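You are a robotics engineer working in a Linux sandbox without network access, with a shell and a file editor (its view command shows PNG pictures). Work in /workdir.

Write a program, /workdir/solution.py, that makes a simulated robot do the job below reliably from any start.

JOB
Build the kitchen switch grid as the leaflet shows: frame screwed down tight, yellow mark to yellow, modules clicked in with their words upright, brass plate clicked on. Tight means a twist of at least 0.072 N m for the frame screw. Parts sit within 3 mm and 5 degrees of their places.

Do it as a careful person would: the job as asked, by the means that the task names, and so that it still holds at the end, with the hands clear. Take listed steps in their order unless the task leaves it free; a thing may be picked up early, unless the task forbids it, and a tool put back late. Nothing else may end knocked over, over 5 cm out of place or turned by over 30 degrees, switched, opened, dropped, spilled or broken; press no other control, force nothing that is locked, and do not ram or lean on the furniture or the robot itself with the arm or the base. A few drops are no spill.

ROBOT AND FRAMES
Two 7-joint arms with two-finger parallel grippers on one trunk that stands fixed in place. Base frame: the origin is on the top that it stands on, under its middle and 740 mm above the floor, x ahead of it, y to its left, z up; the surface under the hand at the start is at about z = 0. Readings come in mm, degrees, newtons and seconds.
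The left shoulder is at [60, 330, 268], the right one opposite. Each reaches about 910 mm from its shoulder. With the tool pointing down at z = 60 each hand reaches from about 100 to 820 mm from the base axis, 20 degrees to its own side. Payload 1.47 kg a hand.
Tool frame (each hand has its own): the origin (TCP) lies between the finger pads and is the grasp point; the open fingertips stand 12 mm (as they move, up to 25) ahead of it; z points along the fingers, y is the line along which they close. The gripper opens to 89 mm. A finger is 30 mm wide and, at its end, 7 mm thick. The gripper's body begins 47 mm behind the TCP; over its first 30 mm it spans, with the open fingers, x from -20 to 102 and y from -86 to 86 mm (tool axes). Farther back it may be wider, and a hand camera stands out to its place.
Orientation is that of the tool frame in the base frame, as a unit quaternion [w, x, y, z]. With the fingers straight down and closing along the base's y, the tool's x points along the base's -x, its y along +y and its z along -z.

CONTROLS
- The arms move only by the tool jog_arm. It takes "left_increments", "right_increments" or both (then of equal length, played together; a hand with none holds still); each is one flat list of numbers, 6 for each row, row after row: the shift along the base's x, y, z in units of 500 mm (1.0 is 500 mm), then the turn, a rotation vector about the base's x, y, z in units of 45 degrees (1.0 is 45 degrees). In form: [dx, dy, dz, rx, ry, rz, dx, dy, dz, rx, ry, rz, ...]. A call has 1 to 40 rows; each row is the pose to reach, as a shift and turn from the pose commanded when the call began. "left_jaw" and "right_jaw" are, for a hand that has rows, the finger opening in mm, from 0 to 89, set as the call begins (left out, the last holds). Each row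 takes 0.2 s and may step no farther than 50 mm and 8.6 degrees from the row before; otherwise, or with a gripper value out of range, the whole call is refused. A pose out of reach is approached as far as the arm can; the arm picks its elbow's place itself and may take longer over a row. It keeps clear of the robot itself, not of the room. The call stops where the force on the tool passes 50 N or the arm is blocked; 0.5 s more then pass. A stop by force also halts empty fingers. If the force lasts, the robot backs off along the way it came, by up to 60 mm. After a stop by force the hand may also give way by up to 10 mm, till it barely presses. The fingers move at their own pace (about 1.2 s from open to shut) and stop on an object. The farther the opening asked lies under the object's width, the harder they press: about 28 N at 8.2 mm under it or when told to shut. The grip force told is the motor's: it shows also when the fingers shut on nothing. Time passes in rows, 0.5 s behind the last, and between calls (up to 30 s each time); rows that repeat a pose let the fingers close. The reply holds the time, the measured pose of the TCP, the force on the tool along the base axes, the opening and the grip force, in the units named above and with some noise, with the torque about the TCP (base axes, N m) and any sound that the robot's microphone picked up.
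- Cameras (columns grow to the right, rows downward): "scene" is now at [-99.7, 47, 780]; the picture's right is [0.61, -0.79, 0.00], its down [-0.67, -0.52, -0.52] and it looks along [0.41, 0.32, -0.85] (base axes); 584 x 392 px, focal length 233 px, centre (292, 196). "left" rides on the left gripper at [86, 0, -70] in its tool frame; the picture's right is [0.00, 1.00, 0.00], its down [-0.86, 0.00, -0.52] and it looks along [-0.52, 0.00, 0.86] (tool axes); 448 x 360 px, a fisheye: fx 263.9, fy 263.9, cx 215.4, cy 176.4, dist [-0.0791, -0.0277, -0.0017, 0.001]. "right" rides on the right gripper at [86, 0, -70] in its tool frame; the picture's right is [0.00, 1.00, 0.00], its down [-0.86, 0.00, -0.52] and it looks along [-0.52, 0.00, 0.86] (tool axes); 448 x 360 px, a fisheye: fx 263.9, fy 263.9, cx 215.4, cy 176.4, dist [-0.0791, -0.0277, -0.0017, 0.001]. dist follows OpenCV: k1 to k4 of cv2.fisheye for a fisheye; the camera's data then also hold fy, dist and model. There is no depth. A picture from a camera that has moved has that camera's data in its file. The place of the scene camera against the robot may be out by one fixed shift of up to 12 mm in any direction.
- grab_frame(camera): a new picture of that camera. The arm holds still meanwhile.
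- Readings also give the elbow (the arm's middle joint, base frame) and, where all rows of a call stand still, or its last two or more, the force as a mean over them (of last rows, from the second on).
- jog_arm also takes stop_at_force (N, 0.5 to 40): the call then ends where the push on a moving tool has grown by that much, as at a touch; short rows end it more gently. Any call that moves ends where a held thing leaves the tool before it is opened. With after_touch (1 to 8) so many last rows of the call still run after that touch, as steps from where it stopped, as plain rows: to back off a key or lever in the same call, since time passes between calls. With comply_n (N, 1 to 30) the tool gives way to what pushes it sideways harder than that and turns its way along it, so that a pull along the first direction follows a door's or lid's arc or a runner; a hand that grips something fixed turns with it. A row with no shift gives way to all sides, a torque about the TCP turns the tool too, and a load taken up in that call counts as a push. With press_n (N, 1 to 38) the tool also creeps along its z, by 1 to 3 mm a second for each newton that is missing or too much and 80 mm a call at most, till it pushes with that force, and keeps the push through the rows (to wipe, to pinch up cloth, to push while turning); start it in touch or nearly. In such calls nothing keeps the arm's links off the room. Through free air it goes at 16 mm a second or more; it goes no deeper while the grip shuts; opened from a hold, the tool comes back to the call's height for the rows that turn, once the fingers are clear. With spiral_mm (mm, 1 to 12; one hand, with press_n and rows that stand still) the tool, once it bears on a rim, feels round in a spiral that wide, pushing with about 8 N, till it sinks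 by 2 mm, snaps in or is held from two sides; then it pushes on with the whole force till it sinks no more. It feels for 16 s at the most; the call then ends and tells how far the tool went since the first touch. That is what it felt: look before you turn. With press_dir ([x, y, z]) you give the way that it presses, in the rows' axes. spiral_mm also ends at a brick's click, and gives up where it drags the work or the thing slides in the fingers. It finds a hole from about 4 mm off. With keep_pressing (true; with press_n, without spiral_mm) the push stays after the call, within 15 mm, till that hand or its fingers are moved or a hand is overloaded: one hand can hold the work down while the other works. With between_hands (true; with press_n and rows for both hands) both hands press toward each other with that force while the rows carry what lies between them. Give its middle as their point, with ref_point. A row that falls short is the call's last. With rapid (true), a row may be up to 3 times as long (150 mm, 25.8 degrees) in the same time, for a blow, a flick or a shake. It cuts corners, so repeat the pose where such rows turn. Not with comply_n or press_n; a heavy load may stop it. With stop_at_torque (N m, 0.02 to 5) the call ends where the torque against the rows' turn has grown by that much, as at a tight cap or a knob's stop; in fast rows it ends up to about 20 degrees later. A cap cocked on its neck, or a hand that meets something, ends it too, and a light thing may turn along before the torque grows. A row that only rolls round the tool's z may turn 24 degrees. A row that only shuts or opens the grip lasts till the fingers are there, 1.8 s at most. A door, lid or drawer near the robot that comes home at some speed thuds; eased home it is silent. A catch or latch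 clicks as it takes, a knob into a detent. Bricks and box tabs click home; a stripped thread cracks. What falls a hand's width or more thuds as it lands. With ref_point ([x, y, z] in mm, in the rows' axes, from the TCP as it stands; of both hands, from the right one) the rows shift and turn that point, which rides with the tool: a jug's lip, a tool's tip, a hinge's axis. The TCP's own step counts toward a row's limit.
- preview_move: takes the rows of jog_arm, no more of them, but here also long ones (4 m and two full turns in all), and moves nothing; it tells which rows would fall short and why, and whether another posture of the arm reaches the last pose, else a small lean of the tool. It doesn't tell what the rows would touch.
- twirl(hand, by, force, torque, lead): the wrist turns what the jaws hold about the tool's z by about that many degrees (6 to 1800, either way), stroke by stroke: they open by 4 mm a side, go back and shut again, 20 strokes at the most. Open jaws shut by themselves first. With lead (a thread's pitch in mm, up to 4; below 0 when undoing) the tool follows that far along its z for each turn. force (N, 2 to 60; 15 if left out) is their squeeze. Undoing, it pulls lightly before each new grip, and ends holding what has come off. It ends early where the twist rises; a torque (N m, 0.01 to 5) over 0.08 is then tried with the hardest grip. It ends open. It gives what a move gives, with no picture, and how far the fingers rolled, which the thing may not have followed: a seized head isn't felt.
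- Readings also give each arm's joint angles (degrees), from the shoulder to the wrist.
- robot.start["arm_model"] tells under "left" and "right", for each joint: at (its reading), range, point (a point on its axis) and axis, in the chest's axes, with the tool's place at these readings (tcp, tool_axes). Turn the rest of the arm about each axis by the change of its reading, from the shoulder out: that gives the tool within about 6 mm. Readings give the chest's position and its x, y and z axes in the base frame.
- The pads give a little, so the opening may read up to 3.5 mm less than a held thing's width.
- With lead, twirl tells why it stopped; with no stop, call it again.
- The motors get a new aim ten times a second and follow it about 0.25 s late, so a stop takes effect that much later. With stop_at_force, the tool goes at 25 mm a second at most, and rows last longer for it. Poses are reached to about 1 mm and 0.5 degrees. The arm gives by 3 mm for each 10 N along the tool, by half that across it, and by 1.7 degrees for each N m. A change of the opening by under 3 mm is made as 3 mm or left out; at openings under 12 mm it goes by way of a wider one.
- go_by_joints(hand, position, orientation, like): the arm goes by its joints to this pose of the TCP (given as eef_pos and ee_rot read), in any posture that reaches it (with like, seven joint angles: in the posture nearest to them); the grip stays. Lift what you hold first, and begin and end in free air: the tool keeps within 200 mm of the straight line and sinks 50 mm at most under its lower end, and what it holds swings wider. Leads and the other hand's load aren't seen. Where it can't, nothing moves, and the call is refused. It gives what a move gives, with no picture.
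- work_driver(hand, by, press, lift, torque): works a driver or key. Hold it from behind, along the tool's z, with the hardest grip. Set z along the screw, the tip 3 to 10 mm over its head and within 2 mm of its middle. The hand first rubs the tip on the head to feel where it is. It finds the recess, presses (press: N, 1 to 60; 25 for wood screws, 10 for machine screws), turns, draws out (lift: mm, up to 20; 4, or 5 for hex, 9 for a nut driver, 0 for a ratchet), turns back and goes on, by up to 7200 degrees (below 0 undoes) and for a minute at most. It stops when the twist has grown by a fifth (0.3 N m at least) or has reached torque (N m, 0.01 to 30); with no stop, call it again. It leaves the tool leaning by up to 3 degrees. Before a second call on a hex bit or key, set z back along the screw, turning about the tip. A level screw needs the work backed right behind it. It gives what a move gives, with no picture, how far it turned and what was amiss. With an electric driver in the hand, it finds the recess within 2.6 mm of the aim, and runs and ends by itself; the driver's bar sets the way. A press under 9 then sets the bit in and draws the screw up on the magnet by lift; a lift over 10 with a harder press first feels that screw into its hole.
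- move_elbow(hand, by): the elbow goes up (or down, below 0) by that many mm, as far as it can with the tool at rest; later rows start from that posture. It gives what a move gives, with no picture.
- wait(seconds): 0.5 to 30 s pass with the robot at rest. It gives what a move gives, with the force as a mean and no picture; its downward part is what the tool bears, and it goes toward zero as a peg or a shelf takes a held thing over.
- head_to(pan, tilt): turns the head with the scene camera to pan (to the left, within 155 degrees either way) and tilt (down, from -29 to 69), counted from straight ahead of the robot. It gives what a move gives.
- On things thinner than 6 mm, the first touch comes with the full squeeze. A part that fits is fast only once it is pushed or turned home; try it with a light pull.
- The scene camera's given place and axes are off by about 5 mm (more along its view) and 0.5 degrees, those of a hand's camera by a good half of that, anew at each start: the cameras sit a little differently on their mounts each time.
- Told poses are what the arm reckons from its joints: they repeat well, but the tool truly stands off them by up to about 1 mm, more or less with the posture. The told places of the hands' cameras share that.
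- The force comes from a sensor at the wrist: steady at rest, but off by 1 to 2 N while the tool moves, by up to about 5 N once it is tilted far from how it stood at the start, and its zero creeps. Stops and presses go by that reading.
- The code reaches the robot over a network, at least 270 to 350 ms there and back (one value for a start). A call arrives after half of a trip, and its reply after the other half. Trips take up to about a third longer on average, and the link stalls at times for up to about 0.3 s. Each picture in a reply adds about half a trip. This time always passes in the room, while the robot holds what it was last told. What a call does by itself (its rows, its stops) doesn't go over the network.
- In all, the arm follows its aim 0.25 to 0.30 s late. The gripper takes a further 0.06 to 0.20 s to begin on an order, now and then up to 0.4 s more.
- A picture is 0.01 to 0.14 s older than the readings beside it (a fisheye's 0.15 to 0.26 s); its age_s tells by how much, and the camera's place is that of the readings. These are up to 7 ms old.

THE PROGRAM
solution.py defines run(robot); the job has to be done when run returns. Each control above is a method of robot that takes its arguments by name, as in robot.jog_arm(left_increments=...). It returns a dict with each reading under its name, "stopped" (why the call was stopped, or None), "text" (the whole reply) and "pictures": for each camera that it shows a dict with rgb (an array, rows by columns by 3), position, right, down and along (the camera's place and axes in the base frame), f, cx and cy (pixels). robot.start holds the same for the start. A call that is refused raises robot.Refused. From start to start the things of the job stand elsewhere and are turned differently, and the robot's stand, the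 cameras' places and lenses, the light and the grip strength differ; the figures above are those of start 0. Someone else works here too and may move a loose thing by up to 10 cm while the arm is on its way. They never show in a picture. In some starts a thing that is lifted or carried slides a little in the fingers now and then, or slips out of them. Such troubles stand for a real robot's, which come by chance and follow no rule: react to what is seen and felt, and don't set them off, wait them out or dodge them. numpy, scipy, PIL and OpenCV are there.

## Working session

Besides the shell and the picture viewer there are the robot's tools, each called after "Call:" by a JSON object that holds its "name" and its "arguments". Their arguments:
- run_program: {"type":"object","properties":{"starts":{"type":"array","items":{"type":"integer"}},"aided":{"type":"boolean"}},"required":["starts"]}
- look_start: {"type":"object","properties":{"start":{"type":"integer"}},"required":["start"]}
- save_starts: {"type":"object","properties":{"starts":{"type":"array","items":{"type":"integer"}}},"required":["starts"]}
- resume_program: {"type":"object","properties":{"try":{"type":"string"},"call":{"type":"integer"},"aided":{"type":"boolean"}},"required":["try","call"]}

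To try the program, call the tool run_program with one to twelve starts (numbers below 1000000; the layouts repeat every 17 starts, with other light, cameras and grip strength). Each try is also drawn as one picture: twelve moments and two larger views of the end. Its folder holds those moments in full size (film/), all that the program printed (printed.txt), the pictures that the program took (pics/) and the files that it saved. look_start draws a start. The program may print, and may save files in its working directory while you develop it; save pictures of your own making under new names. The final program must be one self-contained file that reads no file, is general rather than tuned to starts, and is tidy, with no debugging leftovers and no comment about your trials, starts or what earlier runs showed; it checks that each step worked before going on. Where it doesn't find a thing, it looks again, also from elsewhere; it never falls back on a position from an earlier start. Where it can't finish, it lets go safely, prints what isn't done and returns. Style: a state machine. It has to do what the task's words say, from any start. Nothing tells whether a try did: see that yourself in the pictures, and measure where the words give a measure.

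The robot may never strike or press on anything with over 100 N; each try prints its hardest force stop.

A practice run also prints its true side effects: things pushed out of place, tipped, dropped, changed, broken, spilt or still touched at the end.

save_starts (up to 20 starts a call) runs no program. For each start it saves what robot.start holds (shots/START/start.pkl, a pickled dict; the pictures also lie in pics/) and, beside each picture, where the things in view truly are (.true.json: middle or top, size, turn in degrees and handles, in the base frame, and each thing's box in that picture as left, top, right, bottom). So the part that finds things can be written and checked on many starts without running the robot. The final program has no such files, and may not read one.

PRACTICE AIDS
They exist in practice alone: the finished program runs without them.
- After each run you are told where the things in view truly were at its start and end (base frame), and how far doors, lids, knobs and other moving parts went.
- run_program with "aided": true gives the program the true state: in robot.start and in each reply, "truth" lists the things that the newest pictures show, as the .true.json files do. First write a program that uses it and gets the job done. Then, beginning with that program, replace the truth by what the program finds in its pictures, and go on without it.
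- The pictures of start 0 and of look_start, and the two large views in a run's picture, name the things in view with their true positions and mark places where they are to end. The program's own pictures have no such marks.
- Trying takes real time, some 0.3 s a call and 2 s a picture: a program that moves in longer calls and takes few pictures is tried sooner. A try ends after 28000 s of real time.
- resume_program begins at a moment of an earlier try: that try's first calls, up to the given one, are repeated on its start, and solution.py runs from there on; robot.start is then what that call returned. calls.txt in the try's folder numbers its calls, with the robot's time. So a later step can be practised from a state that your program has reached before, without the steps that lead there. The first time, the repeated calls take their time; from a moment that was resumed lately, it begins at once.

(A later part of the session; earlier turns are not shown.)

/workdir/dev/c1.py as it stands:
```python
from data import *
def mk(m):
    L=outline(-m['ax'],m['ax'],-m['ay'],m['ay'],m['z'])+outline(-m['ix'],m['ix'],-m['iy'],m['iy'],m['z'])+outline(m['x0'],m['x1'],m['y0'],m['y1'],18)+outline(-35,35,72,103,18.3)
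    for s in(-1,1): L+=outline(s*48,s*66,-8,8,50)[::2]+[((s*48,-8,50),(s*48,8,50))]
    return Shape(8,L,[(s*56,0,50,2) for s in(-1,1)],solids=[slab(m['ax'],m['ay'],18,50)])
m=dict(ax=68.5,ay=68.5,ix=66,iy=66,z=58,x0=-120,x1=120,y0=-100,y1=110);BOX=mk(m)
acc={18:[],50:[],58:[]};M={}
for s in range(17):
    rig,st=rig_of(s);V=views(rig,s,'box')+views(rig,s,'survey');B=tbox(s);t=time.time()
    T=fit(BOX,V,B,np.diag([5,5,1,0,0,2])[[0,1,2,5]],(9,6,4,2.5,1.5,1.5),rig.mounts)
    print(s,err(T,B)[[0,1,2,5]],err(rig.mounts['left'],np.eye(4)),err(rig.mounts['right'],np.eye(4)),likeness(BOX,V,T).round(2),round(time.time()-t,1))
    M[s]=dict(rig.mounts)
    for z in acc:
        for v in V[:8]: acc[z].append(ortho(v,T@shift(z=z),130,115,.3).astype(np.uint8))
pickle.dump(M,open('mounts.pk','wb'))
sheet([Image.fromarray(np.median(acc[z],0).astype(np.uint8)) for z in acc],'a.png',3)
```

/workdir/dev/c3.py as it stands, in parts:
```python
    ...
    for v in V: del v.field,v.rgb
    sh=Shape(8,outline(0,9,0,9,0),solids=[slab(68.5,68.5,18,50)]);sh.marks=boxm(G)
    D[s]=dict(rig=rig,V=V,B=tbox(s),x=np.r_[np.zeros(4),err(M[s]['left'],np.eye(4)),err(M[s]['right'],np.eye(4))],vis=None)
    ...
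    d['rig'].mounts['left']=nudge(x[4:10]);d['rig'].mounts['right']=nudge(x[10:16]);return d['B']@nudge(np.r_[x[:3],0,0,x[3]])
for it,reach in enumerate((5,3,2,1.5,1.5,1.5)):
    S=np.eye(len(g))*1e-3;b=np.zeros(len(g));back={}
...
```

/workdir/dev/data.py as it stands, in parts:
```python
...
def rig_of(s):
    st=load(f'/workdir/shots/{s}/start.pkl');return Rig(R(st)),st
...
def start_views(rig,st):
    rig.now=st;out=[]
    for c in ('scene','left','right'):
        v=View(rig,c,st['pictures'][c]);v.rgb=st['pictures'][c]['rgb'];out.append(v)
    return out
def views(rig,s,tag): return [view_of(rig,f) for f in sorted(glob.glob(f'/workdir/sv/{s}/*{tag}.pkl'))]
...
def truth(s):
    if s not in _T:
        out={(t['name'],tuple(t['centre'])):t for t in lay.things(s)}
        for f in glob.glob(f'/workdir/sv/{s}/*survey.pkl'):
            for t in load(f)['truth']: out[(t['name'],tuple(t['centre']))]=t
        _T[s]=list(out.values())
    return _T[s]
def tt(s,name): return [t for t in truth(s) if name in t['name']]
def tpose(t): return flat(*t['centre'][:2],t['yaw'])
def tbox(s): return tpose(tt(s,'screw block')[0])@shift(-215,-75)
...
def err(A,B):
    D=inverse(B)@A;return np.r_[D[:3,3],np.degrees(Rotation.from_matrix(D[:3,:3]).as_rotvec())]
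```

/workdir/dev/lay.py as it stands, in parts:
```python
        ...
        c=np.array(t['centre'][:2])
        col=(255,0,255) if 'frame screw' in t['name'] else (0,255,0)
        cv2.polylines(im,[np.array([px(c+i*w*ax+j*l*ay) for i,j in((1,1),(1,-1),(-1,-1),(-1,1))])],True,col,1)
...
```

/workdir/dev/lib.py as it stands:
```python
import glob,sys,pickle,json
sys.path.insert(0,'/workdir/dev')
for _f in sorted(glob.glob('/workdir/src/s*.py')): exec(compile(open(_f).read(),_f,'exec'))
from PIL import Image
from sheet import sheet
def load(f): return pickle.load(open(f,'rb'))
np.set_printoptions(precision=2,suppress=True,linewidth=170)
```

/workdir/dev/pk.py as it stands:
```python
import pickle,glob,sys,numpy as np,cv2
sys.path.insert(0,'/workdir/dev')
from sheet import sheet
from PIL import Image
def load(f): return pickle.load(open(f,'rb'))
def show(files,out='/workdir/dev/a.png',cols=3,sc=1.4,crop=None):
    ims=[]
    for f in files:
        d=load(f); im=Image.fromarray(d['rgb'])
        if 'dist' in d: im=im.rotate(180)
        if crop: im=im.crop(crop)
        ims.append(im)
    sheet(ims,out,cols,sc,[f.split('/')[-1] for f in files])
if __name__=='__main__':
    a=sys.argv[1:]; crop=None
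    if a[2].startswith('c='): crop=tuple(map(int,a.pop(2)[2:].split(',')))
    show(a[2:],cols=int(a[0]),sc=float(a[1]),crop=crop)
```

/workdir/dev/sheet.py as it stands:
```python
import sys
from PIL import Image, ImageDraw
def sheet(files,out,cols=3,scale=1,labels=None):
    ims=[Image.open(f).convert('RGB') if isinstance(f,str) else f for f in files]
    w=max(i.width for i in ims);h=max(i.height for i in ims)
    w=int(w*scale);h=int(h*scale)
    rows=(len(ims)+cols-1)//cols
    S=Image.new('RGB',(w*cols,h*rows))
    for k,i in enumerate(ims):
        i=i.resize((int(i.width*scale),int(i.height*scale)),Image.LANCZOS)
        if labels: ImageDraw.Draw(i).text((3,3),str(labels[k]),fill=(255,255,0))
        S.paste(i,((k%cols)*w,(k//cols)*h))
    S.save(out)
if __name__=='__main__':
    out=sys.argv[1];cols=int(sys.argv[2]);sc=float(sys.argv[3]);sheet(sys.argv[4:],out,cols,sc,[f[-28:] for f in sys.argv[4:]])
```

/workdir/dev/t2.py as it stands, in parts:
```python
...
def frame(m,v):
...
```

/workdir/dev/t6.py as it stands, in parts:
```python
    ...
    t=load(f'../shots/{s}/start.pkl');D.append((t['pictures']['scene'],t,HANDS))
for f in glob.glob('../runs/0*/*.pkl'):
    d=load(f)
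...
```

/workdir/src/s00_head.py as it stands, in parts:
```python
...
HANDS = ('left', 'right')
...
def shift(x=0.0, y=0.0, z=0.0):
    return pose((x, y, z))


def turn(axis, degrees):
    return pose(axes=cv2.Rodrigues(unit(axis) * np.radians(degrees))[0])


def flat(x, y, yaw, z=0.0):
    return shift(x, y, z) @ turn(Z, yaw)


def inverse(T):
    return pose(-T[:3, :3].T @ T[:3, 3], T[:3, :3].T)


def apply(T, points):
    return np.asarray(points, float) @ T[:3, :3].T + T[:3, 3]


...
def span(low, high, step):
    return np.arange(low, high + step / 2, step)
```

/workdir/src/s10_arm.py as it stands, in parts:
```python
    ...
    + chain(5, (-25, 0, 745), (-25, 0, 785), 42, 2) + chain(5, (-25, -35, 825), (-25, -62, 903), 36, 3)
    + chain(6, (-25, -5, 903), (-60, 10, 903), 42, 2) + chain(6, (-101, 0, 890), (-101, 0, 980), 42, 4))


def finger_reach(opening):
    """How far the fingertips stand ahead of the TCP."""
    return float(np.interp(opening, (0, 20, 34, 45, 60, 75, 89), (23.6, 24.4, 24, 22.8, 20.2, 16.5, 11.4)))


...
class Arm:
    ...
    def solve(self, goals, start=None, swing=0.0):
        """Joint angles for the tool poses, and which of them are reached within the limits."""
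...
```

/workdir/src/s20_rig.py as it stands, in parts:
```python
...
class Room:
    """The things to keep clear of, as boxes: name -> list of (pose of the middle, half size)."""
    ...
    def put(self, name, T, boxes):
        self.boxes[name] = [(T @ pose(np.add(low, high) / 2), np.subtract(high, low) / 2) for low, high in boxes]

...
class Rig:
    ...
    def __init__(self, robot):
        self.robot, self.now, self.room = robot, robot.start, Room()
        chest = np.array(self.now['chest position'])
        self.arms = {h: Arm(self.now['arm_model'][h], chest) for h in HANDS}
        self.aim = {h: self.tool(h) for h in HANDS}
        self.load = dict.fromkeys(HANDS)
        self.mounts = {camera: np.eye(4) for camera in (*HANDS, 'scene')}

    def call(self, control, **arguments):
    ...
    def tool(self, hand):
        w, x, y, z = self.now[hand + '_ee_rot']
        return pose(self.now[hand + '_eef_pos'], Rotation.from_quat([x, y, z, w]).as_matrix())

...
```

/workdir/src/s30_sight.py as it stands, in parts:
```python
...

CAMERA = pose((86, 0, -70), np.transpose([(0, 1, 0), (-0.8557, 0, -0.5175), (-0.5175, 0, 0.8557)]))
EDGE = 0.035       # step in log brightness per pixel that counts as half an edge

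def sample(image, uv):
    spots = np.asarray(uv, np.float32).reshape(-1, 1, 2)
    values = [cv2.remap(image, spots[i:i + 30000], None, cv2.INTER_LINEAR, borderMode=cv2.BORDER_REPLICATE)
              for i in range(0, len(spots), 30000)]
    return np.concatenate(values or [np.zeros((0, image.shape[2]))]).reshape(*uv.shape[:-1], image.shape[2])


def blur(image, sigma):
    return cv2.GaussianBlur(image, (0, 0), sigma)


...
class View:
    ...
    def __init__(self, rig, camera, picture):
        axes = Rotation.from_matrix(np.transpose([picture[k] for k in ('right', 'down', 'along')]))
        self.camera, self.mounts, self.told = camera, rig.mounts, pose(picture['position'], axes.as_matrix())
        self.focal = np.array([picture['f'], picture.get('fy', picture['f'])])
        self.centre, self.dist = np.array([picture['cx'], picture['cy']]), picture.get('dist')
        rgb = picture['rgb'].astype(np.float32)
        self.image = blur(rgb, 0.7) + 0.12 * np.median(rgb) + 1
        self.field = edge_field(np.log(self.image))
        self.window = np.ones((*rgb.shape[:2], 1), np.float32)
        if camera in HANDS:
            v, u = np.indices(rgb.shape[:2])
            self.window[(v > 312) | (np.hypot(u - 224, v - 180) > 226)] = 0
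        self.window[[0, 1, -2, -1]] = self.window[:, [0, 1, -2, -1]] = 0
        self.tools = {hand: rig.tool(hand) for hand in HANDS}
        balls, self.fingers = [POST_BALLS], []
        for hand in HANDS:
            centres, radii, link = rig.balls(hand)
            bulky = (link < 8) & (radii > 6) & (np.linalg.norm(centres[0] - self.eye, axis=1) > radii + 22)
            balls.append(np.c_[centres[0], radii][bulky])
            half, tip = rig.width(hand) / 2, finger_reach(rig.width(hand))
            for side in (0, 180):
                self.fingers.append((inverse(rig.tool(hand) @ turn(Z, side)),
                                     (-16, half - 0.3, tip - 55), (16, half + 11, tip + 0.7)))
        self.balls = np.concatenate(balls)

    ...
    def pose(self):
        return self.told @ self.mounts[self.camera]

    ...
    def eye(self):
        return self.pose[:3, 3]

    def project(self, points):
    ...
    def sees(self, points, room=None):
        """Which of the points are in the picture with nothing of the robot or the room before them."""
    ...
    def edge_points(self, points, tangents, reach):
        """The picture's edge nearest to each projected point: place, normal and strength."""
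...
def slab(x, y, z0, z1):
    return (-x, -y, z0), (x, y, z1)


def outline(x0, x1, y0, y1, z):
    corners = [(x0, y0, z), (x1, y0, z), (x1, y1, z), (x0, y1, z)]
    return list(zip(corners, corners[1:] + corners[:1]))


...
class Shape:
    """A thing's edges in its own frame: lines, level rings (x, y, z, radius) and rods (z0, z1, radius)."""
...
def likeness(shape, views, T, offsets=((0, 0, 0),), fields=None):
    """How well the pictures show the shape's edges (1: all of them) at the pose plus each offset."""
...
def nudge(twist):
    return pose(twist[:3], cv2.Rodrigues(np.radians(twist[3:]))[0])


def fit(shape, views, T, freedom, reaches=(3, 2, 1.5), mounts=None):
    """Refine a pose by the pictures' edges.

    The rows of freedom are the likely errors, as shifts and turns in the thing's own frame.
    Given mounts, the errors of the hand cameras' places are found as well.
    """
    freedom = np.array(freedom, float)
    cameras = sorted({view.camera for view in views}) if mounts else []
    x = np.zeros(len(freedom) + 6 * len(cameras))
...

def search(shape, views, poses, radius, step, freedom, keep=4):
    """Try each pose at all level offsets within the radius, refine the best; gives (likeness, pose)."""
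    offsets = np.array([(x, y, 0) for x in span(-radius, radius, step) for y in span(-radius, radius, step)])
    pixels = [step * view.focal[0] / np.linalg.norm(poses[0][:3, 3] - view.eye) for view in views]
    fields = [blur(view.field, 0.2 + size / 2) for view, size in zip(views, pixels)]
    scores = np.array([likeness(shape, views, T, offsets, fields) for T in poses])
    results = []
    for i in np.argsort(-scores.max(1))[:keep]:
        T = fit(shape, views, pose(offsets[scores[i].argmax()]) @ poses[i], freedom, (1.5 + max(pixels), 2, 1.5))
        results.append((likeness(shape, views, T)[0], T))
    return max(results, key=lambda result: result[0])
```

```bash
cd /workdir && python3 - <<'E'
p='/workdir/src/s30_sight.py';s=open(p).read()
s=s.replace("""CAMERA = pose((86, 0, -70), np.transpose([(0, 1, 0), (-0.8557, 0, -0.5175), (-0.5175, 0, 0.8557)]))
""","")
s=s.replace("""        axes = Rotation.from_matrix(np.transpose([picture[k] for k in ('right', 'down', 'along')]))
        self.camera, self.mounts, self.told = camera, rig.mounts, pose(picture['position'], axes.as_matrix())
""","""        self.camera, self.mounts, self.told = camera, rig.mounts, camera_pose(picture)
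        self.tools = {hand: rig.tool(hand) for hand in HANDS}
""")
s=s.replace("""        self.tools = {hand: rig.tool(hand) for hand in HANDS}
        balls, self.fingers""","""        balls, self.fingers""")
s=s.replace("""        if camera in HANDS:
            v, u""","""        if camera in HANDS:
            self.told = pose(-rig.camera_shift[camera]) @ self.told
            self.tools[camera] = self.told @ inverse(CAMERA)
            v, u""")
s=s.replace("inverse(rig.tool(hand) @ turn(Z, side))","inverse(self.tools[hand] @ turn(Z, side))")
open(p,'w').write(s)
p='/workdir/src/s10_arm.py';s=open(p).read()
s=s.replace("""def finger_reach(""","""CAMERA = pose((86.3, 0, -69.9), np.transpose([(0, 1, 0), (-0.8557, 0, -0.5175), (-0.5175, 0, 0.8557)]))


def camera_pose(picture):
    axes = np.transpose([picture[axis] for axis in ('right', 'down', 'along')])
    return pose(picture['position'], Rotation.from_matrix(axes).as_matrix())


def finger_reach(""").replace("980), 42, 4))\n\n\nCAMERA","980), 42, 4))\nCAMERA")
open(p,'w').write(s)
p='/workdir/src/s20_rig.py';s=open(p).read()
s=s.replace("""        self.mounts = {camera: np.eye(4) for camera in (*HANDS, 'scene')}
""","""        # A hand camera's told pose is off by a shift in the base frame and by a small pose on its mount.
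        self.camera_shift = {h: (camera_pose(self.now['pictures'][h]) @ inverse(CAMERA) - self.tool(h))[:3, 3]
                             for h in HANDS}
        self.mounts = {camera: np.eye(4) for camera in (*HANDS, 'scene')}
""")
open(p,'w').write(s)
E
cd dev; sed -i "s/m=dict(ax=68.5.*/m=dict(ax=68.5,ay=68.5,ix=66,iy=66,z=58,x0=-119.6,x1=119.6,y0=-99.8,y1=109.5);BOX=mk(m)/; s/18,50)\])/18,58)])/" c1.py; python3 c1.py | cut -c1-40 | paste - - -; sed -i "s/slab(68.5,68.5,18,50)/slab(66,66,50.5,57),slab(68,68,18,49.5)/" c3.py; sed -i "s/for it,reach in enumerate((5,3,2,1.5,1.5,1.5))/for it,reach in enumerate((5,3,2,2,1.5,1.5,1.5,1.5))/; s/slab(66,66,50.5,57),slab(68,68,18,49.5)/slab(68,68,18,49.5)/" c3.py; python3 c3.py
```

```text
0 [ 0.2   0.85  0.44 -0.01] [-0.58 -0.93	1 [ 0.1  -0.4  -0.24 -0.13] [ 3.07  4.46	2 [-0.14  0.19 -0.31 -0.08] [ 1.53  2.37
3 [ 0.42  0.02 -0.19 -0.03] [-0.48  0.23	4 [ 0.32 -0.44 -0.16 -0.05] [-0.6  -2.8 	5 [ 0.59  0.23 -0.1  -0.  ] [ 3.79  1.52
6 [ 0.32  0.52 -0.35 -0.04] [-0.85  0.52	7 [ 0.53  0.46 -0.37 -0.01] [-0.47 -2.05	8 [-1.    0.35  0.06 -0.05] [ 1.24 -0.4 
9 [ 0.58  0.12 -0.28 -0.08] [ 2.85  0.93	10 [-0.28  0.38  0.5   0.01] [ 3.44 -0.3	11 [ 0.47  0.11  0.2  -0.12] [-1.15 -0.7
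12 [ 0.66 -0.2  -0.51 -0.02] [ 0.09  1.3	13 [ 0.32 -0.45 -0.57 -0.02] [ 0.27 -1.0	14 [ 0.15 -0.3   0.6  -0.06] [ 0.29  3.2
15 [ 0.02 -0.65 -0.24  0.03] [ 0.32 -1.1	16 [ 0.24  0.23 -0.53  0.01] [-0.96  0.9	
{'a': 68.47, 'i': 66.22, 'z': 57.89, 'bx': 119.64, 'y0': -99.82, 'y1': 109.5, 'lz': 50.01, 'lx': 48.03, 'ly': 7.91, 'tx': 35.13, 'ty': 102.91, 'fb': -14.32, 'ft': 9.94, 'fo': 52.0, 'fe': 9.99}
{'a': 68.68, 'i': 66.17, 'z': 57.97, 'bx': 119.62, 'y0': -99.71, 'y1': 109.52, 'lz': 50.09, 'lx': 48.03, 'ly': 7.91, 'tx': 35.15, 'ty': 103.12, 'fb': -14.33, 'ft': 9.91, 'fo': 52.02, 'fe': 9.96}
{'a': 68.87, 'i': 66.09, 'z': 58.26, 'bx': 119.62, 'y0': -99.65, 'y1': 109.57, 'lz': 50.12, 'lx': 48.03, 'ly': 7.91, 'tx': 35.16, 'ty': 103.26, 'fb': -14.34, 'ft': 9.85, 'fo': 52.02, 'fe': 9.89}
{'a': 68.97, 'i': 66.03, 'z': 58.48, 'bx': 119.62, 'y0': -99.63, 'y1': 109.6, 'lz': 50.15, 'lx': 48.03, 'ly': 7.91, 'tx': 35.16, 'ty': 103.32, 'fb': -14.36, 'ft': 9.81, 'fo': 52.0, 'fe': 9.83}
{'a': 69.01, 'i': 65.99, 'z': 58.61, 'bx': 119.62, 'y0': -99.62, 'y1': 109.61, 'lz': 50.16, 'lx': 48.03, 'ly': 7.91, 'tx': 35.16, 'ty': 103.36, 'fb': -14.38, 'ft': 9.8, 'fo': 51.98, 'fe': 9.79}
{'a': 69.03, 'i': 65.98, 'z': 58.66, 'bx': 119.62, 'y0': -99.62, 'y1': 109.61, 'lz': 50.16, 'lx': 48.03, 'ly': 7.91, 'tx': 35.16, 'ty': 103.38, 'fb': -14.4, 'ft': 9.8, 'fo': 51.97, 'fe': 9.78}
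{'a': 69.03, 'i': 65.97, 'z': 58.69, 'bx': 119.62, 'y0': -99.61, 'y1': 109.61, 'lz': 50.17, 'lx': 48.03, 'ly': 7.91, 'tx': 35.17, 'ty': 103.39, 'fb': -14.4, 'ft': 9.8, 'fo': 51.97, 'fe': 9.76}
{'a': 69.04, 'i': 65.96, 'z': 58.7, 'bx': 119.62, 'y0': -99.61, 'y1': 109.61, 'lz': 50.17, 'lx': 48.03, 'ly': 7.91, 'tx': 35.17, 'ty': 103.39, 'fb': -14.41, 'ft': 9.8, 'fo': 51.96, 'fe': 9.76}
0 [ 0.17  0.78 -0.05 -0.   -0.5  -1.16  0.79 -0.23  0.36  0.11 -0.94  1.53  2.77  0.17 -0.05 -0.22] [0.28 0.1 ]
1 [ 0.46 -0.45 -1.16 -0.11  2.67  4.02  0.85 -0.05 -0.09  0.48  2.91  2.15  2.13  0.16 -0.06  0.01] [0.39 0.11]
2 [-0.15  0.13 -0.24 -0.07  1.54  2.37 -8.19  0.29 -0.06  0.45  0.93 -2.24  0.39 -0.15  0.05  0.2 ] [0.23 0.16]
3 [ 0.42 -0.04 -0.15 -0.03 -0.18  0.23  0.75 -0.    0.05  0.19  4.36 -1.47 -5.27  0.    0.06  0.15] [0.23 0.12]
4 [ 0.35 -0.52 -0.37 -0.05 -0.83 -2.79 -2.8   0.1  -0.09  0.23  0.64 -1.74 -3.41  0.17  0.06 -0.02] [0.24 0.09]
5 [ 0.45  0.31 -0.52  0.02  4.18  1.12  1.31 -0.17  0.08  0.08  2.61 -2.94 -1.24 -0.37  0.32  0.01] [0.36 0.13]
6 [ 0.28  0.47 -0.35 -0.03 -1.55  0.58 -6.56  0.08 -0.11  0.07 -1.46  0.17  5.45 -0.03  0.3  -0.06] [0.3  0.16]
7 [ 0.48  0.41 -0.28 -0.   -0.58 -1.85  0.48 -0.21 -0.14 -0.    1.28  1.38 -4.41 -0.4   0.06 -0.33] [0.25 0.16]
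8 [-0.52  0.07 -0.34  0.03 -0.91 -2.23 -0.39  0.11 -0.16 -0.27 -0.31  1.44 -1.34  0.16  0.06  0.27] [0.49 0.15]
9 [ 0.56  0.07 -0.32 -0.03  1.58  1.11  1.87 -0.3  -0.04  0.01 -1.85  0.54 -0.93 -0.28  0.22  0.06] [0.29 0.08]
10 [-0.34  0.33  0.06  0.04  2.62 -0.12  0.34 -0.17  0.14  0.28 -4.11  0.23 -4.53 -0.09  0.09  0.1 ] [0.31 0.14]
11 [ 0.47  0.07  0.1  -0.09 -1.87 -0.64 -6.05  0.16  0.27  0.01 -0.79 -1.37 -0.62 -0.07  0.06  0.07] [0.23 0.1 ]
12 [ 0.59 -0.26 -0.72 -0.01 -0.55  1.45 -5.02 -0.15  0.15  0.08 -0.22 -0.89 -4.88 -0.09  0.3  -0.17] [0.27 0.14]
13 [ 0.33 -0.54 -0.29 -0.01  0.14 -0.5  -1.19 -0.09  0.21  0.02 -2.81  2.99  1.89  0.01 -0.13 -0.01] [0.28 0.15]
14 [ 0.16 -0.36  0.36 -0.06  0.07  3.07 -2.01 -0.15  0.25  0.06  2.57 -0.96  2.6  -0.06  0.09  0.08] [0.27 0.11]
15 [-0.06 -0.68 -0.53  0.03 -0.29 -1.4  -5.78 -0.11  0.12  0.11 -0.66 -0.24 -1.65  0.24  0.1  -0.26] [0.33 0.14]
16 [ 0.18  0.14 -0.4  -0.01 -1.53  1.1  -0.49 -0.06 -0.   -0.08  1.74 -1.    1.76 -0.05 -0.04  0.14] [0.3  0.13]
[ 0.23 -0.   -0.31 -0.02  0.24  0.26 -1.89 -0.06  0.05  0.11  0.23 -0.14 -0.67 -0.04  0.09  0.  ]
[0.31 0.4  0.33 0.04 1.65 1.82 3.13 0.15 0.15 0.18 2.15 1.6  3.05 0.18 0.13 0.16]
```

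```bash
cd /workdir && python3 - <<'E'
p='/workdir/src/s30_sight.py';s=open(p).read()
a=s.index("def fit(");b=s.index("def search(")
s=s[:a]+'''def adjust(sights, place, count, reaches):
    """Find the unknowns x, each likely within 1, for which the poses place(x) put edges on edges.

    A sight is a view and a function that gives the edges which it shows at a pose.
    """
    def misses(x):
        return np.concatenate([((view.project(apply(T, points)) - found) * normal).sum(1)
                               for T, (view, points, found, normal, _) in zip(place(x), seen)])

    x = np.zeros(count)
    for reach in reaches:
        seen = []
        for T, (view, edges) in zip(place(x), sights):
            points, tangents = edges(view, T)
            seen.append((view, points, *view.edge_points(apply(T, points), tangents @ T[:3, :3].T, reach)))
        strength = np.concatenate([entry[-1] for entry in seen])
        miss, start = misses(x), x
        slopes = np.transpose([misses(x + 0.01 * dx) - miss for dx in np.eye(count)]) / 0.01
        for scale in np.geomspace(reach, max(0.4, reach / 5), 6):
            weight = strength / (strength + EDGE) / (1 + ((miss + slopes @ (x - start)) / scale) ** 2)
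            weighted = slopes.T * weight
            x = np.linalg.solve(weighted @ slopes + np.eye(count), weighted @ (slopes @ start - miss))
    return place(x)[0]


def fit(shape, views, T, freedom, reaches=(3, 2, 1.5)):
    """Refine a pose; the rows of freedom are its likely errors, as shifts and turns in the thing's frame."""
    return adjust([(view, shape.edges) for view in views], lambda x: [T @ nudge(x @ freedom)] * len(views),
                  len(freedom), reaches)


def freedoms(*sizes, axes=np.eye(3)):
    """Likely errors along and about three axes (columns, in the thing's frame); zero sizes are left out."""
    return (np.kron(np.eye(2), axes.T) * np.array(sizes)[:, None])[np.nonzero(sizes)]


'''+s[b:]
s=s.replace("""    return max(results, key=lambda result: result[0])
""","""    return max(results, key=lambda result: result[0])


class TableMap:
    \"\"\"The pictures laid onto a level plane and merged: log colour, less that of the bare table.\"\"\"

    def __init__(self, views, room, T, half_x, half_y, cell):
        self.cell = cell
        xs, ys = span(-half_x, half_x, cell), span(-half_y, half_y, cell)
        self.points = apply(T, np.dstack([*np.meshgrid(xs, ys), np.zeros((len(ys), len(xs)))]))
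        size, coarse = (len(xs), len(ys)), (len(xs) // 4, len(ys) // 4)
        probes = cv2.resize(self.points, coarse)
        total, self.weight = np.zeros(self.points.shape, np.float32), np.zeros(size[::-1], np.float32)
        for view in views:
            seen = view.sees(probes.reshape(-1, 3), room).reshape(coarse[::-1])
            if seen.sum() < 50:
                continue
            tone = np.log(sample(view.image, view.project(self.points)))
            small = cv2.resize(tone, coarse, interpolation=cv2.INTER_AREA)
            steep = (view.eye - probes)[..., 2] / np.linalg.norm(view.eye - probes, axis=2)
            table = np.median(small[seen & (steep >= np.median(steep[seen]))], 0)
            for tolerance in (0.25, 0.15, 0.1):
                off = small - table
                bare = seen * np.exp(-(off ** 2).mean(2) / tolerance ** 2 - off.var(2) / 0.04 ** 2)
                bare = bare.astype(np.float32)[..., None]
                table = (blur(bare * small, 12 / cell) + 1e-3 * table) / (blur(bare, 12 / cell)[..., None] + 1e-3)
            weight = (cv2.resize(np.float32(seen), size) > 0.99) \\
                * cv2.resize(steep ** 4 * (300 / (view.eye[2] - T[2, 3])) ** 2, size)
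            total += weight[..., None] * (tone - cv2.resize(table, size))
            self.weight += weight
        self.colour = total / (self.weight[..., None] + 1e-4)

    def peaks(self, merit, count, apart_by):
        \"\"\"The best places of a merit map, as (merit, point).\"\"\"
        merit, found = merit.copy(), []
        for _ in range(count):
            i = np.unravel_index(merit.argmax(), merit.shape)
            found.append((float(merit[i]), self.points[i]))
            merit[np.linalg.norm(self.points - self.points[i], axis=2) < apart_by] = -1
        return found
""")
open(p,'w').write(s)
E
cat > src/s40_things.py <<'E'


# ---------------------------------------------------------------- the things of the job

def mirrored(lines):
    return [(np.multiply(a, flip), np.multiply(b, flip)) for a, b in lines for flip in ((1, 1, 1), (1, -1, 1))]


def windows(half_x, half_y, z):
    return [line for x in (-31, 0, 31) for y in (-31, 31)
            for line in outline(x - half_x, x + half_x, y - half_y, y + half_y, z)]


OPEN_FINGERS = Shape(3, mirrored([((-14.4, 44.4, -20), (-14.4, 44.4, 5)), ((-10, 44.4, 9.8), (9, 44.4, 9.8)),
                                  ((15, 52, -4), (15, 52, 7)), ((15, 47, 9.8), (15, 50.5, 9.8))]))
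BOX = Shape(8, outline(-69, 69, -69, 69, 58.6) + outline(-66, 66, -66, 66, 58.6)
            + outline(-119.6, 119.6, -99.6, 109.6, 18) + outline(-35, 35, 75, 103.3, 18.3)[1:]
            + outline(48, 62, -8, 8, 50)[::2] + outline(-48, -62, -8, 8, 50)[::2],
            [(x, 0, 50, 2) for x in (-56, 56)],
            solids=[slab(69, 69, 18, 50)] + [((x, -69, 50), (x + 3, 69, 58.6)) for x in (-69, 66)]
            + [((-69, y, 50), (69, y + 3, 58.6)) for y in (-69, 66)])
LEVEL = freedoms(5, 5, 0, 0, 0, 5)


def calibrate(views, box):
    """Find how the hand cameras sit on their mounts, from pictures of the box and the open fingers."""
    mounts = views[0].mounts

    def place(x):
        for hand, twist in zip(HANDS, x[4:].reshape(2, 6)):
            mounts[hand] = nudge(twist * (2, 2, 3, 0.2, 0.2, 0.2))
        return [box @ nudge(x[:4] @ freedoms(10, 10, 0.4, 0, 0, 3))] * len(views) \
            + [view.tools[view.camera] for view in views]

    def fingers(*_):
        return OPEN_FINGERS.marks[:, :3], OPEN_FINGERS.marks[:, 3:]

    return adjust([(view, BOX.edges) for view in views] + [(view, fingers) for view in views],
                  place, 16, (14, 10, 6, 4, 2.5, 1.5, 1.5))
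E
cat > dev/c6.py <<'E'
from data import *
M=load('mounts2.pk');N={}
for s in range(17):
    rig,st=rig_of(s);S=start_views(rig,st);t=time.process_time()
    v=S[0];c=v.eye-v.pose[:3,2]*v.eye[2]/v.pose[2,2]
    sc,T=search(BOX,[v],[flat(*c[:2],a) for a in range(0,360,10)],200,8,freedoms(8,8,5,0,0,5),8)
    t1=time.process_time()-t
    V=views(rig,s,'box')+views(rig,s,'survey');B=tbox(s);t=time.process_time()
    T2=calibrate(V,B@flat(3,-3,1));N[s]=dict(rig.mounts)
    print(s,np.round(c[:2]-B[:2,3]),round(sc,2),err(T,B)[[0,1,2,5]],round(t1,1),'|',err(T2,B)[[0,1,2,5]],max(abs(err(rig.mounts[h],M[s][h])).max() for h in HANDS).round(2),likeness(BOX,V,T2).round(2),round(time.process_time()-t,1))
pickle.dump(N,open('mounts3.pk','wb'))
E
cd dev; python3 c6.py
```

```text
0 [-13.  40.] 0.46 [-3.09 -1.18 -4.32  0.56] 0.9 | [ 0.17  0.79  0.04 -0.01] 0.07 [0.78] 0.7
1 [-31.  37.] 0.54 [7.96 6.51 7.6  0.17] 1.6 | [ 0.49 -0.46 -1.05 -0.11] 0.04 [0.74] 0.6
2 [-10. -55.] 0.5 [ 6.26  9.67 -5.11 -0.28] 1.5 | [-0.14  0.14 -0.12 -0.08] 0.09 [0.81] 0.6
3 [ 0. 13.] 0.62 [-0.58 -1.21  3.57 -0.45] 1.5 | [ 0.42 -0.04 -0.06 -0.04] 0.05 [0.81] 0.7
4 [-59. -14.] 0.51 [10.5  -2.99 -2.65  0.38] 1.6 | [ 0.35 -0.53 -0.29 -0.05] 0.06 [0.8] 0.7
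5 [-45.  68.] 0.55 [-13.86   4.06   4.48   0.35] 1.6 | [ 0.4   0.36 -0.37  0.03] 0.08 [0.72] 0.7
6 [-13. -41.] 0.56 [-0.28  2.04  3.23  0.38] 1.7 | [ 0.28  0.47 -0.26 -0.02] 0.04 [0.74] 0.6
7 [-64. -65.] 0.51 [ 6.54  8.6   1.36 -0.15] 1.6 | [ 0.49  0.41 -0.12 -0.02] 0.08 [0.77] 0.7
8 [-82.  37.] 0.61 [-6.42 -2.78  1.48 -0.55] 1.6 | [-0.63  0.11 -0.16  0.  ] 0.09 [0.71] 0.6
9 [-67.  31.] 0.57 [-3.49  2.18 -0.09  0.19] 1.7 | [ 0.56  0.08 -0.21 -0.04] 0.07 [0.79] 0.7
10 [-75.  16.] 0.46 [-4.25  9.99  3.66 -0.02] 1.7 | [-0.32  0.32  0.11  0.04] 0.07 [0.75] 0.7
11 [-58.  93.] 0.57 [ 2.56  2.49  0.01 -0.37] 1.7 | [ 0.46  0.08  0.2  -0.09] 0.08 [0.8] 0.7
12 [-66. -74.] 0.52 [ -1.65 -10.67  -3.37   0.07] 1.7 | [ 0.6  -0.27 -0.66 -0.02] 0.05 [0.78] 0.7
13 [-33.  12.] 0.63 [-10.16  10.71  -4.61   0.07] 1.7 | [ 0.32 -0.54 -0.24 -0.02] 0.13 [0.8] 0.7
14 [-58.   4.] 0.54 [-7.8   5.53  5.71  0.2 ] 1.7 | [ 0.16 -0.37  0.42 -0.06] 0.06 [0.78] 0.7
15 [-62. -42.] 0.59 [-7.99 -2.56  0.06  0.15] 1.8 | [-0.05 -0.68 -0.44  0.04] 0.11 [0.76] 0.7
16 [-23.   8.] 0.55 [ 7.3  -8.96 -0.52  0.25] 1.7 | [ 0.2   0.15 -0.33 -0.01] 0.1 [0.8] 0.7
```

```bash
cd /workdir/dev && cat > c7.py <<'E'
from data import *
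M=load('mounts3.pk');ims=[];out={}
for s in range(17):
    rig,st=rig_of(s);rig.mounts.update(M[s]);V=views(rig,s,'survey')+views(rig,s,'box');B=tbox(s);t=time.process_time()
    l=tt(s,'leaflet')[0];room=Room();room.put('leaflet',tpose(l)@shift(0,-100)@turn(X,54),[((-215,0,-200),(215,330,3))])
    room.put('box',B,[((-121,-101,0),(121,111,21)),((-70,-70,0),(70,70,60))])
    m=TableMap(V,room,B@shift(50,-40,22),520,330,3);print(s,round(time.process_time()-t,1),end='; ')
    im=np.clip(128*np.exp(m.colour*.9),0,255).astype(np.uint8);im[m.weight<.02]=(0,0,90)
    ims.append(Image.fromarray(im[::-1]))
    for t in truth(s):
        if 'rest' in t['name'] or 'leaf' in t['name'] or 'tape' in t['name'] or 'frame screw' in t['name']: continue
        T=tpose(t)
        pts={'':[(x,y,0) for x in(-8,0,8) for y in(-8,0,8)]}
        if t['size'][0]>140 and 'driver' not in t['name']: pts={'':[(x,y,0) for x in(-62,62) for y in(-40,-20,20,40)]}
        if 'driver' in t['name']: pts={' black':[(x,0,0) for x in(-70,-55,-40)],' red':[(-93,0,0),(-10,0,0)]}
        for k,p in pts.items():
            q=apply(inverse(B@shift(50,-40)),apply(T,p));uv=(q[:,:2]+(520,330))/3
            out.setdefault(t['name']+k,[]).append(np.median(sample(m.colour,uv),0))
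print()
for k,a in out.items():
    a=np.array(a);f=np.c_[a.mean(1),a[:,0]-a[:,1],a[:,1]-a[:,2]];print(k,'mean',f.mean(0),'sd',f.std(0),'min',f.min(0),'max',f.max(0))
sheet(ims[:16],'a.png',4,1.7,list(range(17)))
E
python3 c7.py
```

```text
0 0.4; 1 0.4; 2 0.4; 3 0.5; 4 0.4; 5 0.4; 6 0.4; 7 0.5; 8 0.4; 9 0.4; 10 0.4; 11 0.4; 12 0.5; 13 0.4; 14 0.5; 15 0.4; 16 0.5; 
grid frame mean [-0.11 -0.09 -0.18] sd [0.05 0.01 0.01] min [-0.21 -0.09 -0.2 ] max [-0.03 -0.08 -0.17]
oven switch mean [-0.32  0.78 -0.09] sd [0.08 0.1  0.02] min [-0.47  0.63 -0.13] max [-0.19  0.95 -0.05]
hob switch mean [-0.63 -0.07 -0.17] sd [0.09 0.01 0.01] min [-0.8  -0.08 -0.18] max [-0.52 -0.06 -0.14]
fridge switch mean [ 0.44 -0.07 -0.14] sd [0.06 0.01 0.01] min [ 0.29 -0.08 -0.15] max [ 0.52 -0.06 -0.12]
neon indicator mean [-0.1   0.36  0.57] sd [0.07 0.02 0.11] min [-0.25  0.32  0.36] max [0.02 0.4  0.77]
fuse module mean [ 0.3  -0.01  0.02] sd [0.05 0.01 0.01] min [ 0.21 -0.02 -0.  ] max [0.42 0.   0.05]
brass cover plate mean [0.03 0.07 0.35] sd [0.09 0.01 0.03] min [-0.18  0.04  0.29] max [0.18 0.09 0.4 ]
screw block mean [-0.15  0.18  0.18] sd [0.02 0.   0.01] min [-0.19  0.18  0.17] max [-0.12  0.19  0.2 ]
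cross screwdriver black mean [-0.6  -0.05 -0.13] sd [0.03 0.01 0.01] min [-0.65 -0.06 -0.15] max [-0.53 -0.03 -0.11]
cross screwdriver red mean [-0.42  0.56 -0.12] sd [0.06 0.05 0.01] min [-0.58  0.41 -0.14] max [-0.27  0.67 -0.11]
```

View /workdir/dev/a.png

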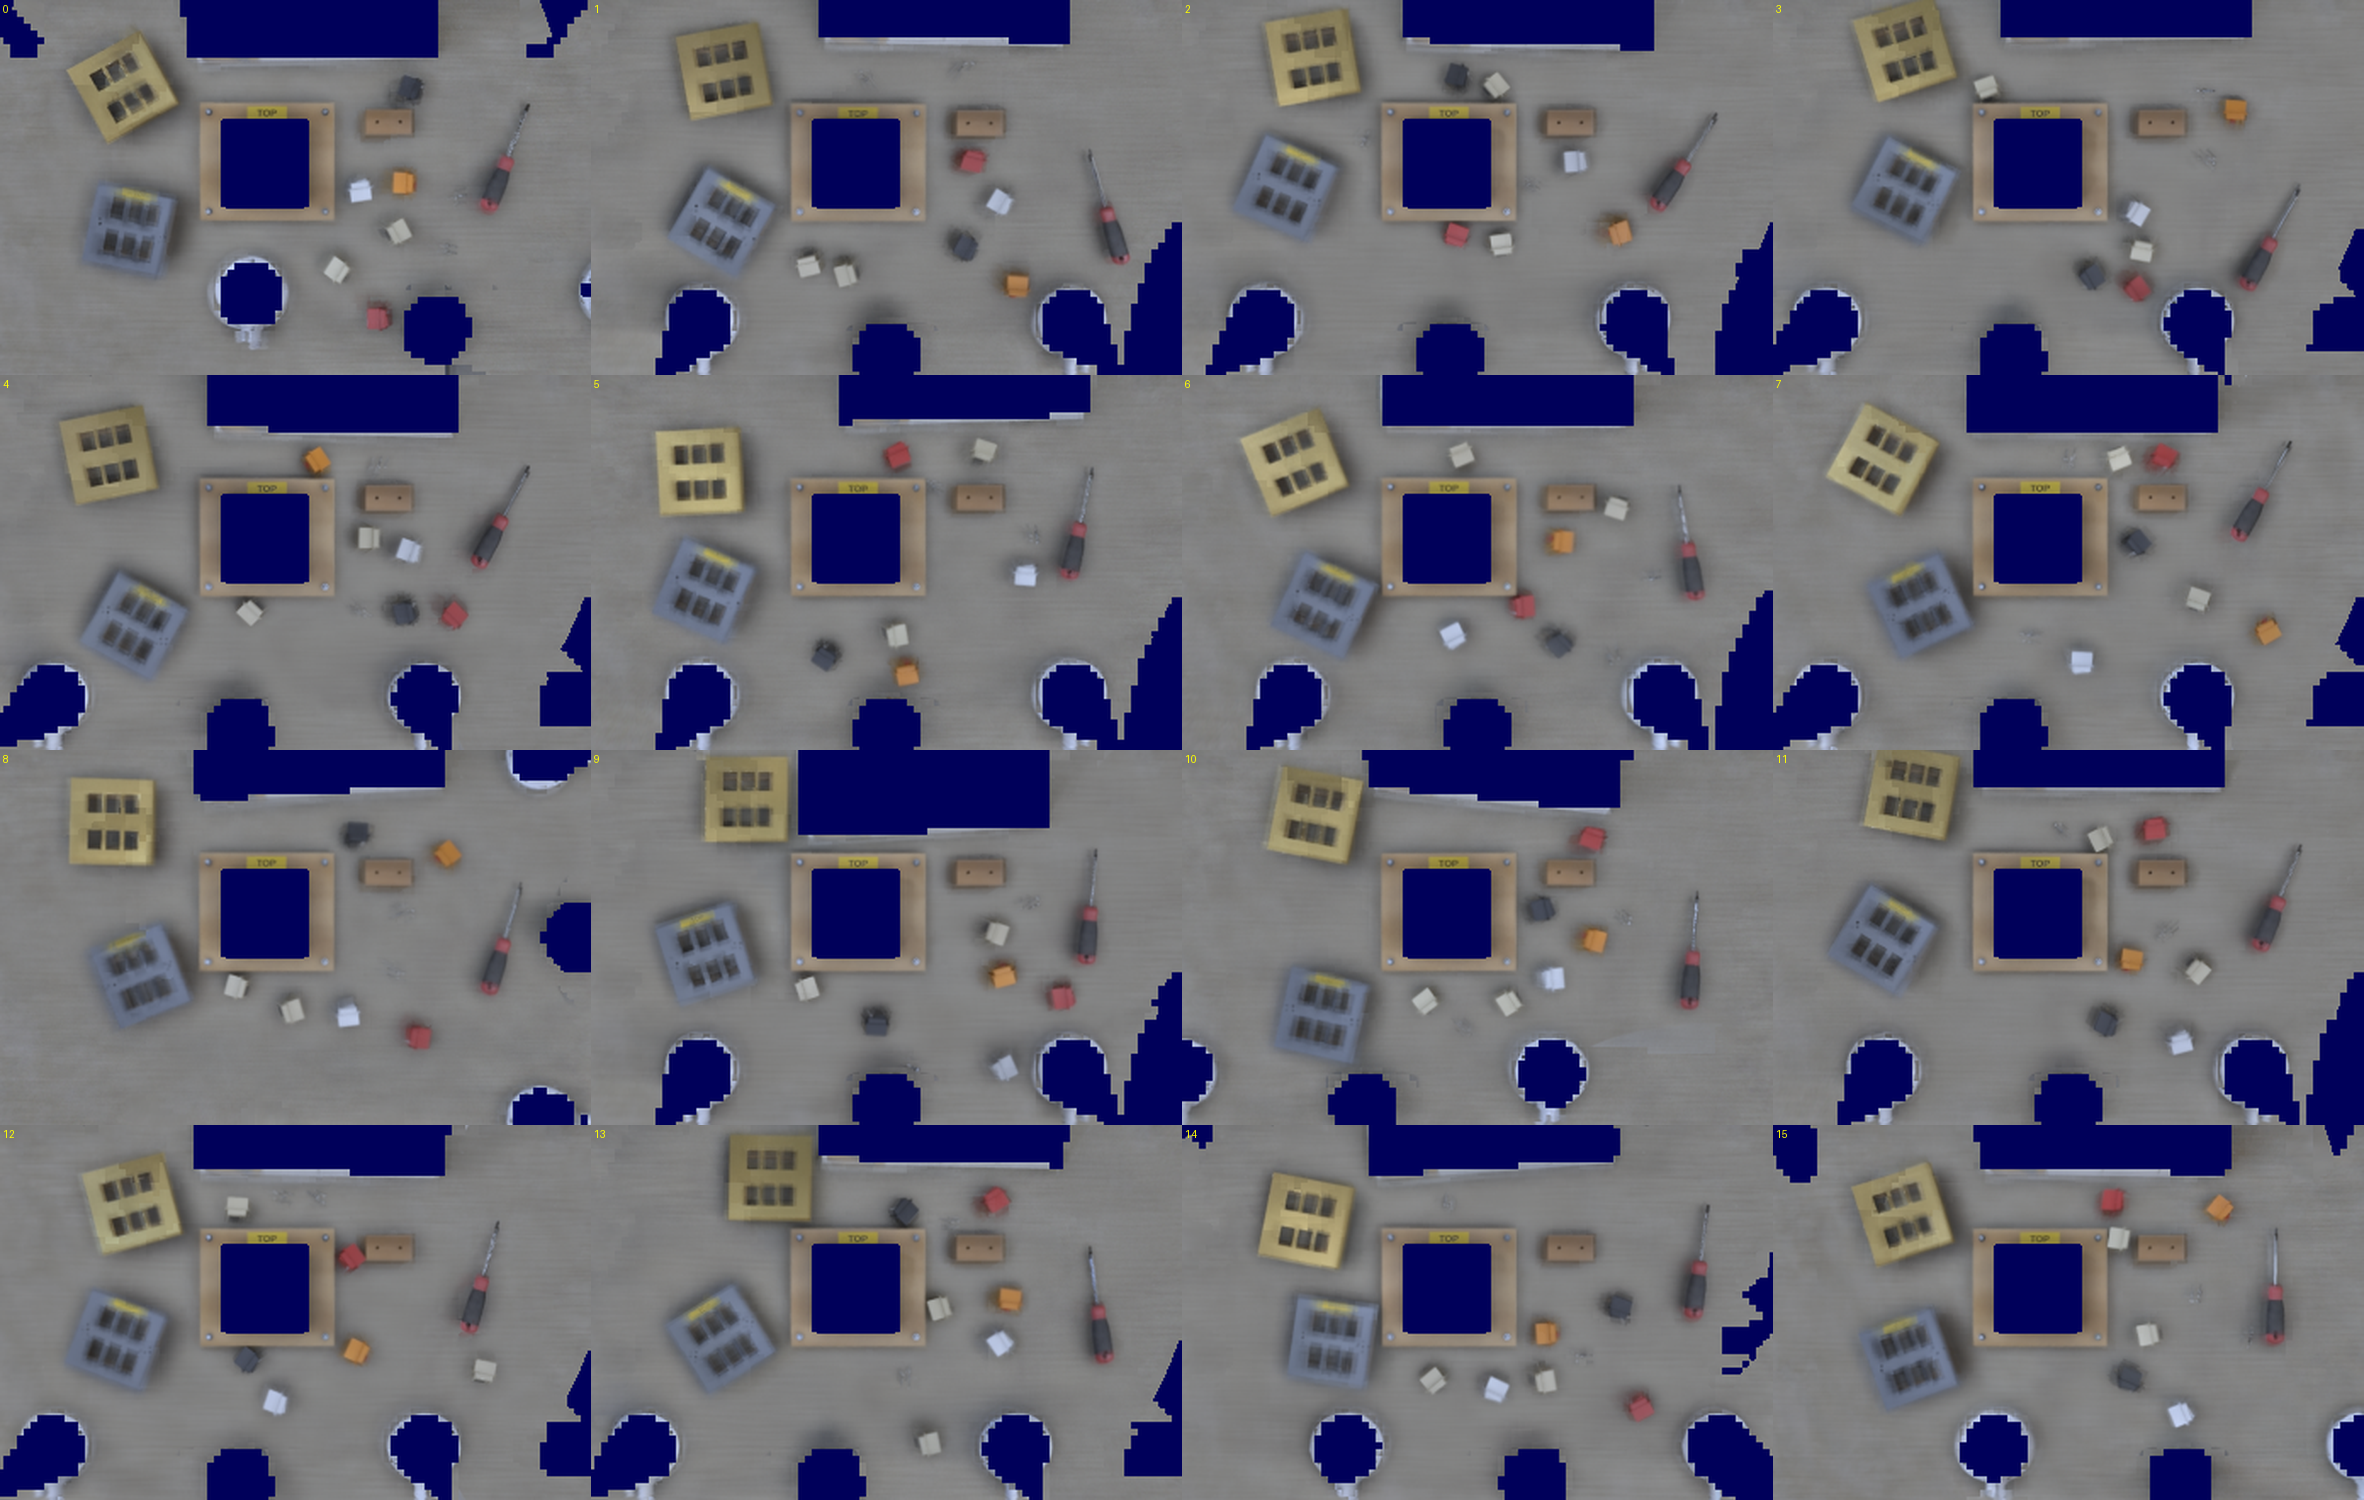

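```bash
cd /workdir/dev && ls ../runs/01[89]_start1/*.pkl ../runs/02[01]_start1/*.pkl ../runs/00[568]_start1/*.pkl ../runs/01[35]_start1/*.pkl | sed 's/..\/runs\///; s/_start1//' | tr '\n' ' '; python3 pk.py 5 1.1 $(ls ../runs/018_start1/*.pkl | head -5) $(ls ../runs/019_start1/*.pkl | head -15)
```

```text
005/030_held.pkl 005/032_held.pkl 005/035_held.pkl 005/038_side.pkl 005/041_side.pkl 005/045_placed.pkl 005/047_side.pkl 006/005_pre.pkl 006/009_pre.pkl 006/011_held.pkl 006/013_held.pkl 006/015_held.pkl 006/018_B.pkl 006/019_A.pkl 006/024_B.pkl 006/025_A.pkl 006/030_B.pkl 006/031_A.pkl 006/033_B.pkl 006/036_B.pkl 006/037_A.pkl 008/004_B.pkl 008/009_B.pkl 008/010_A.pkl 008/017_B.pkl 008/018_side.pkl 008/021_side.pkl 013/005_drv.pkl 013/007_drv.pkl 013/010_pre.pkl 013/013_held.pkl 013/017_held.pkl 013/020_B.pkl 013/023_B.pkl 013/026_B.pkl 013/027_A.pkl 013/034_B.pkl 013/035_side.pkl 015/012_B.pkl 015/013_side.pkl 018/005_preoven.pkl 018/008_heldoven.pkl 018/013_Boven.pkl 018/015_Boven.pkl 018/017_Boven.pkl 018/021_Boven.pkl 018/025_overoven.pkl 018/026_sideoven.pkl 018/028_sideoven.pkl 018/031_side.pkl 018/034_side.pkl 018/037_side.pkl 018/041_done.pkl 018/042_side.pkl 019/006_prehob.pkl 019/013_Bhob.pkl 019/015_Bhob.pkl 019/023_overhob.pkl 019/034_prefridge.pkl 019/041_Bfridge.pkl 019/043_Bfridge.pkl 019/051_overfridge.pkl 019/063_prefuse1.pkl 019/070_Bfuse1.pkl 019/072_Bfuse1.pkl 019/080_overfuse1.pkl 019/091_prefuse2.pkl 019/098_Bfuse2.pkl 019/100_Bfuse2.pkl 019/108_overfuse2.pkl 019/116_done.pkl 020/004_pre.pkl 020/007_held.pkl 020/009_held.pkl 020/012_held.pkl 020/016_side.pkl 020/018_held.pkl 020/019_side.pkl 020/021_side.pkl 020/022_held.pkl 020/025_side.pkl 020/027_placed.pkl 021/009_done.pkl 021/010_side.pkl 021/016_post.pkl 021/018_post.pkl 021/022_neon.pkl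 021/024_neon.pkl 021/026_sc.pkl 
```

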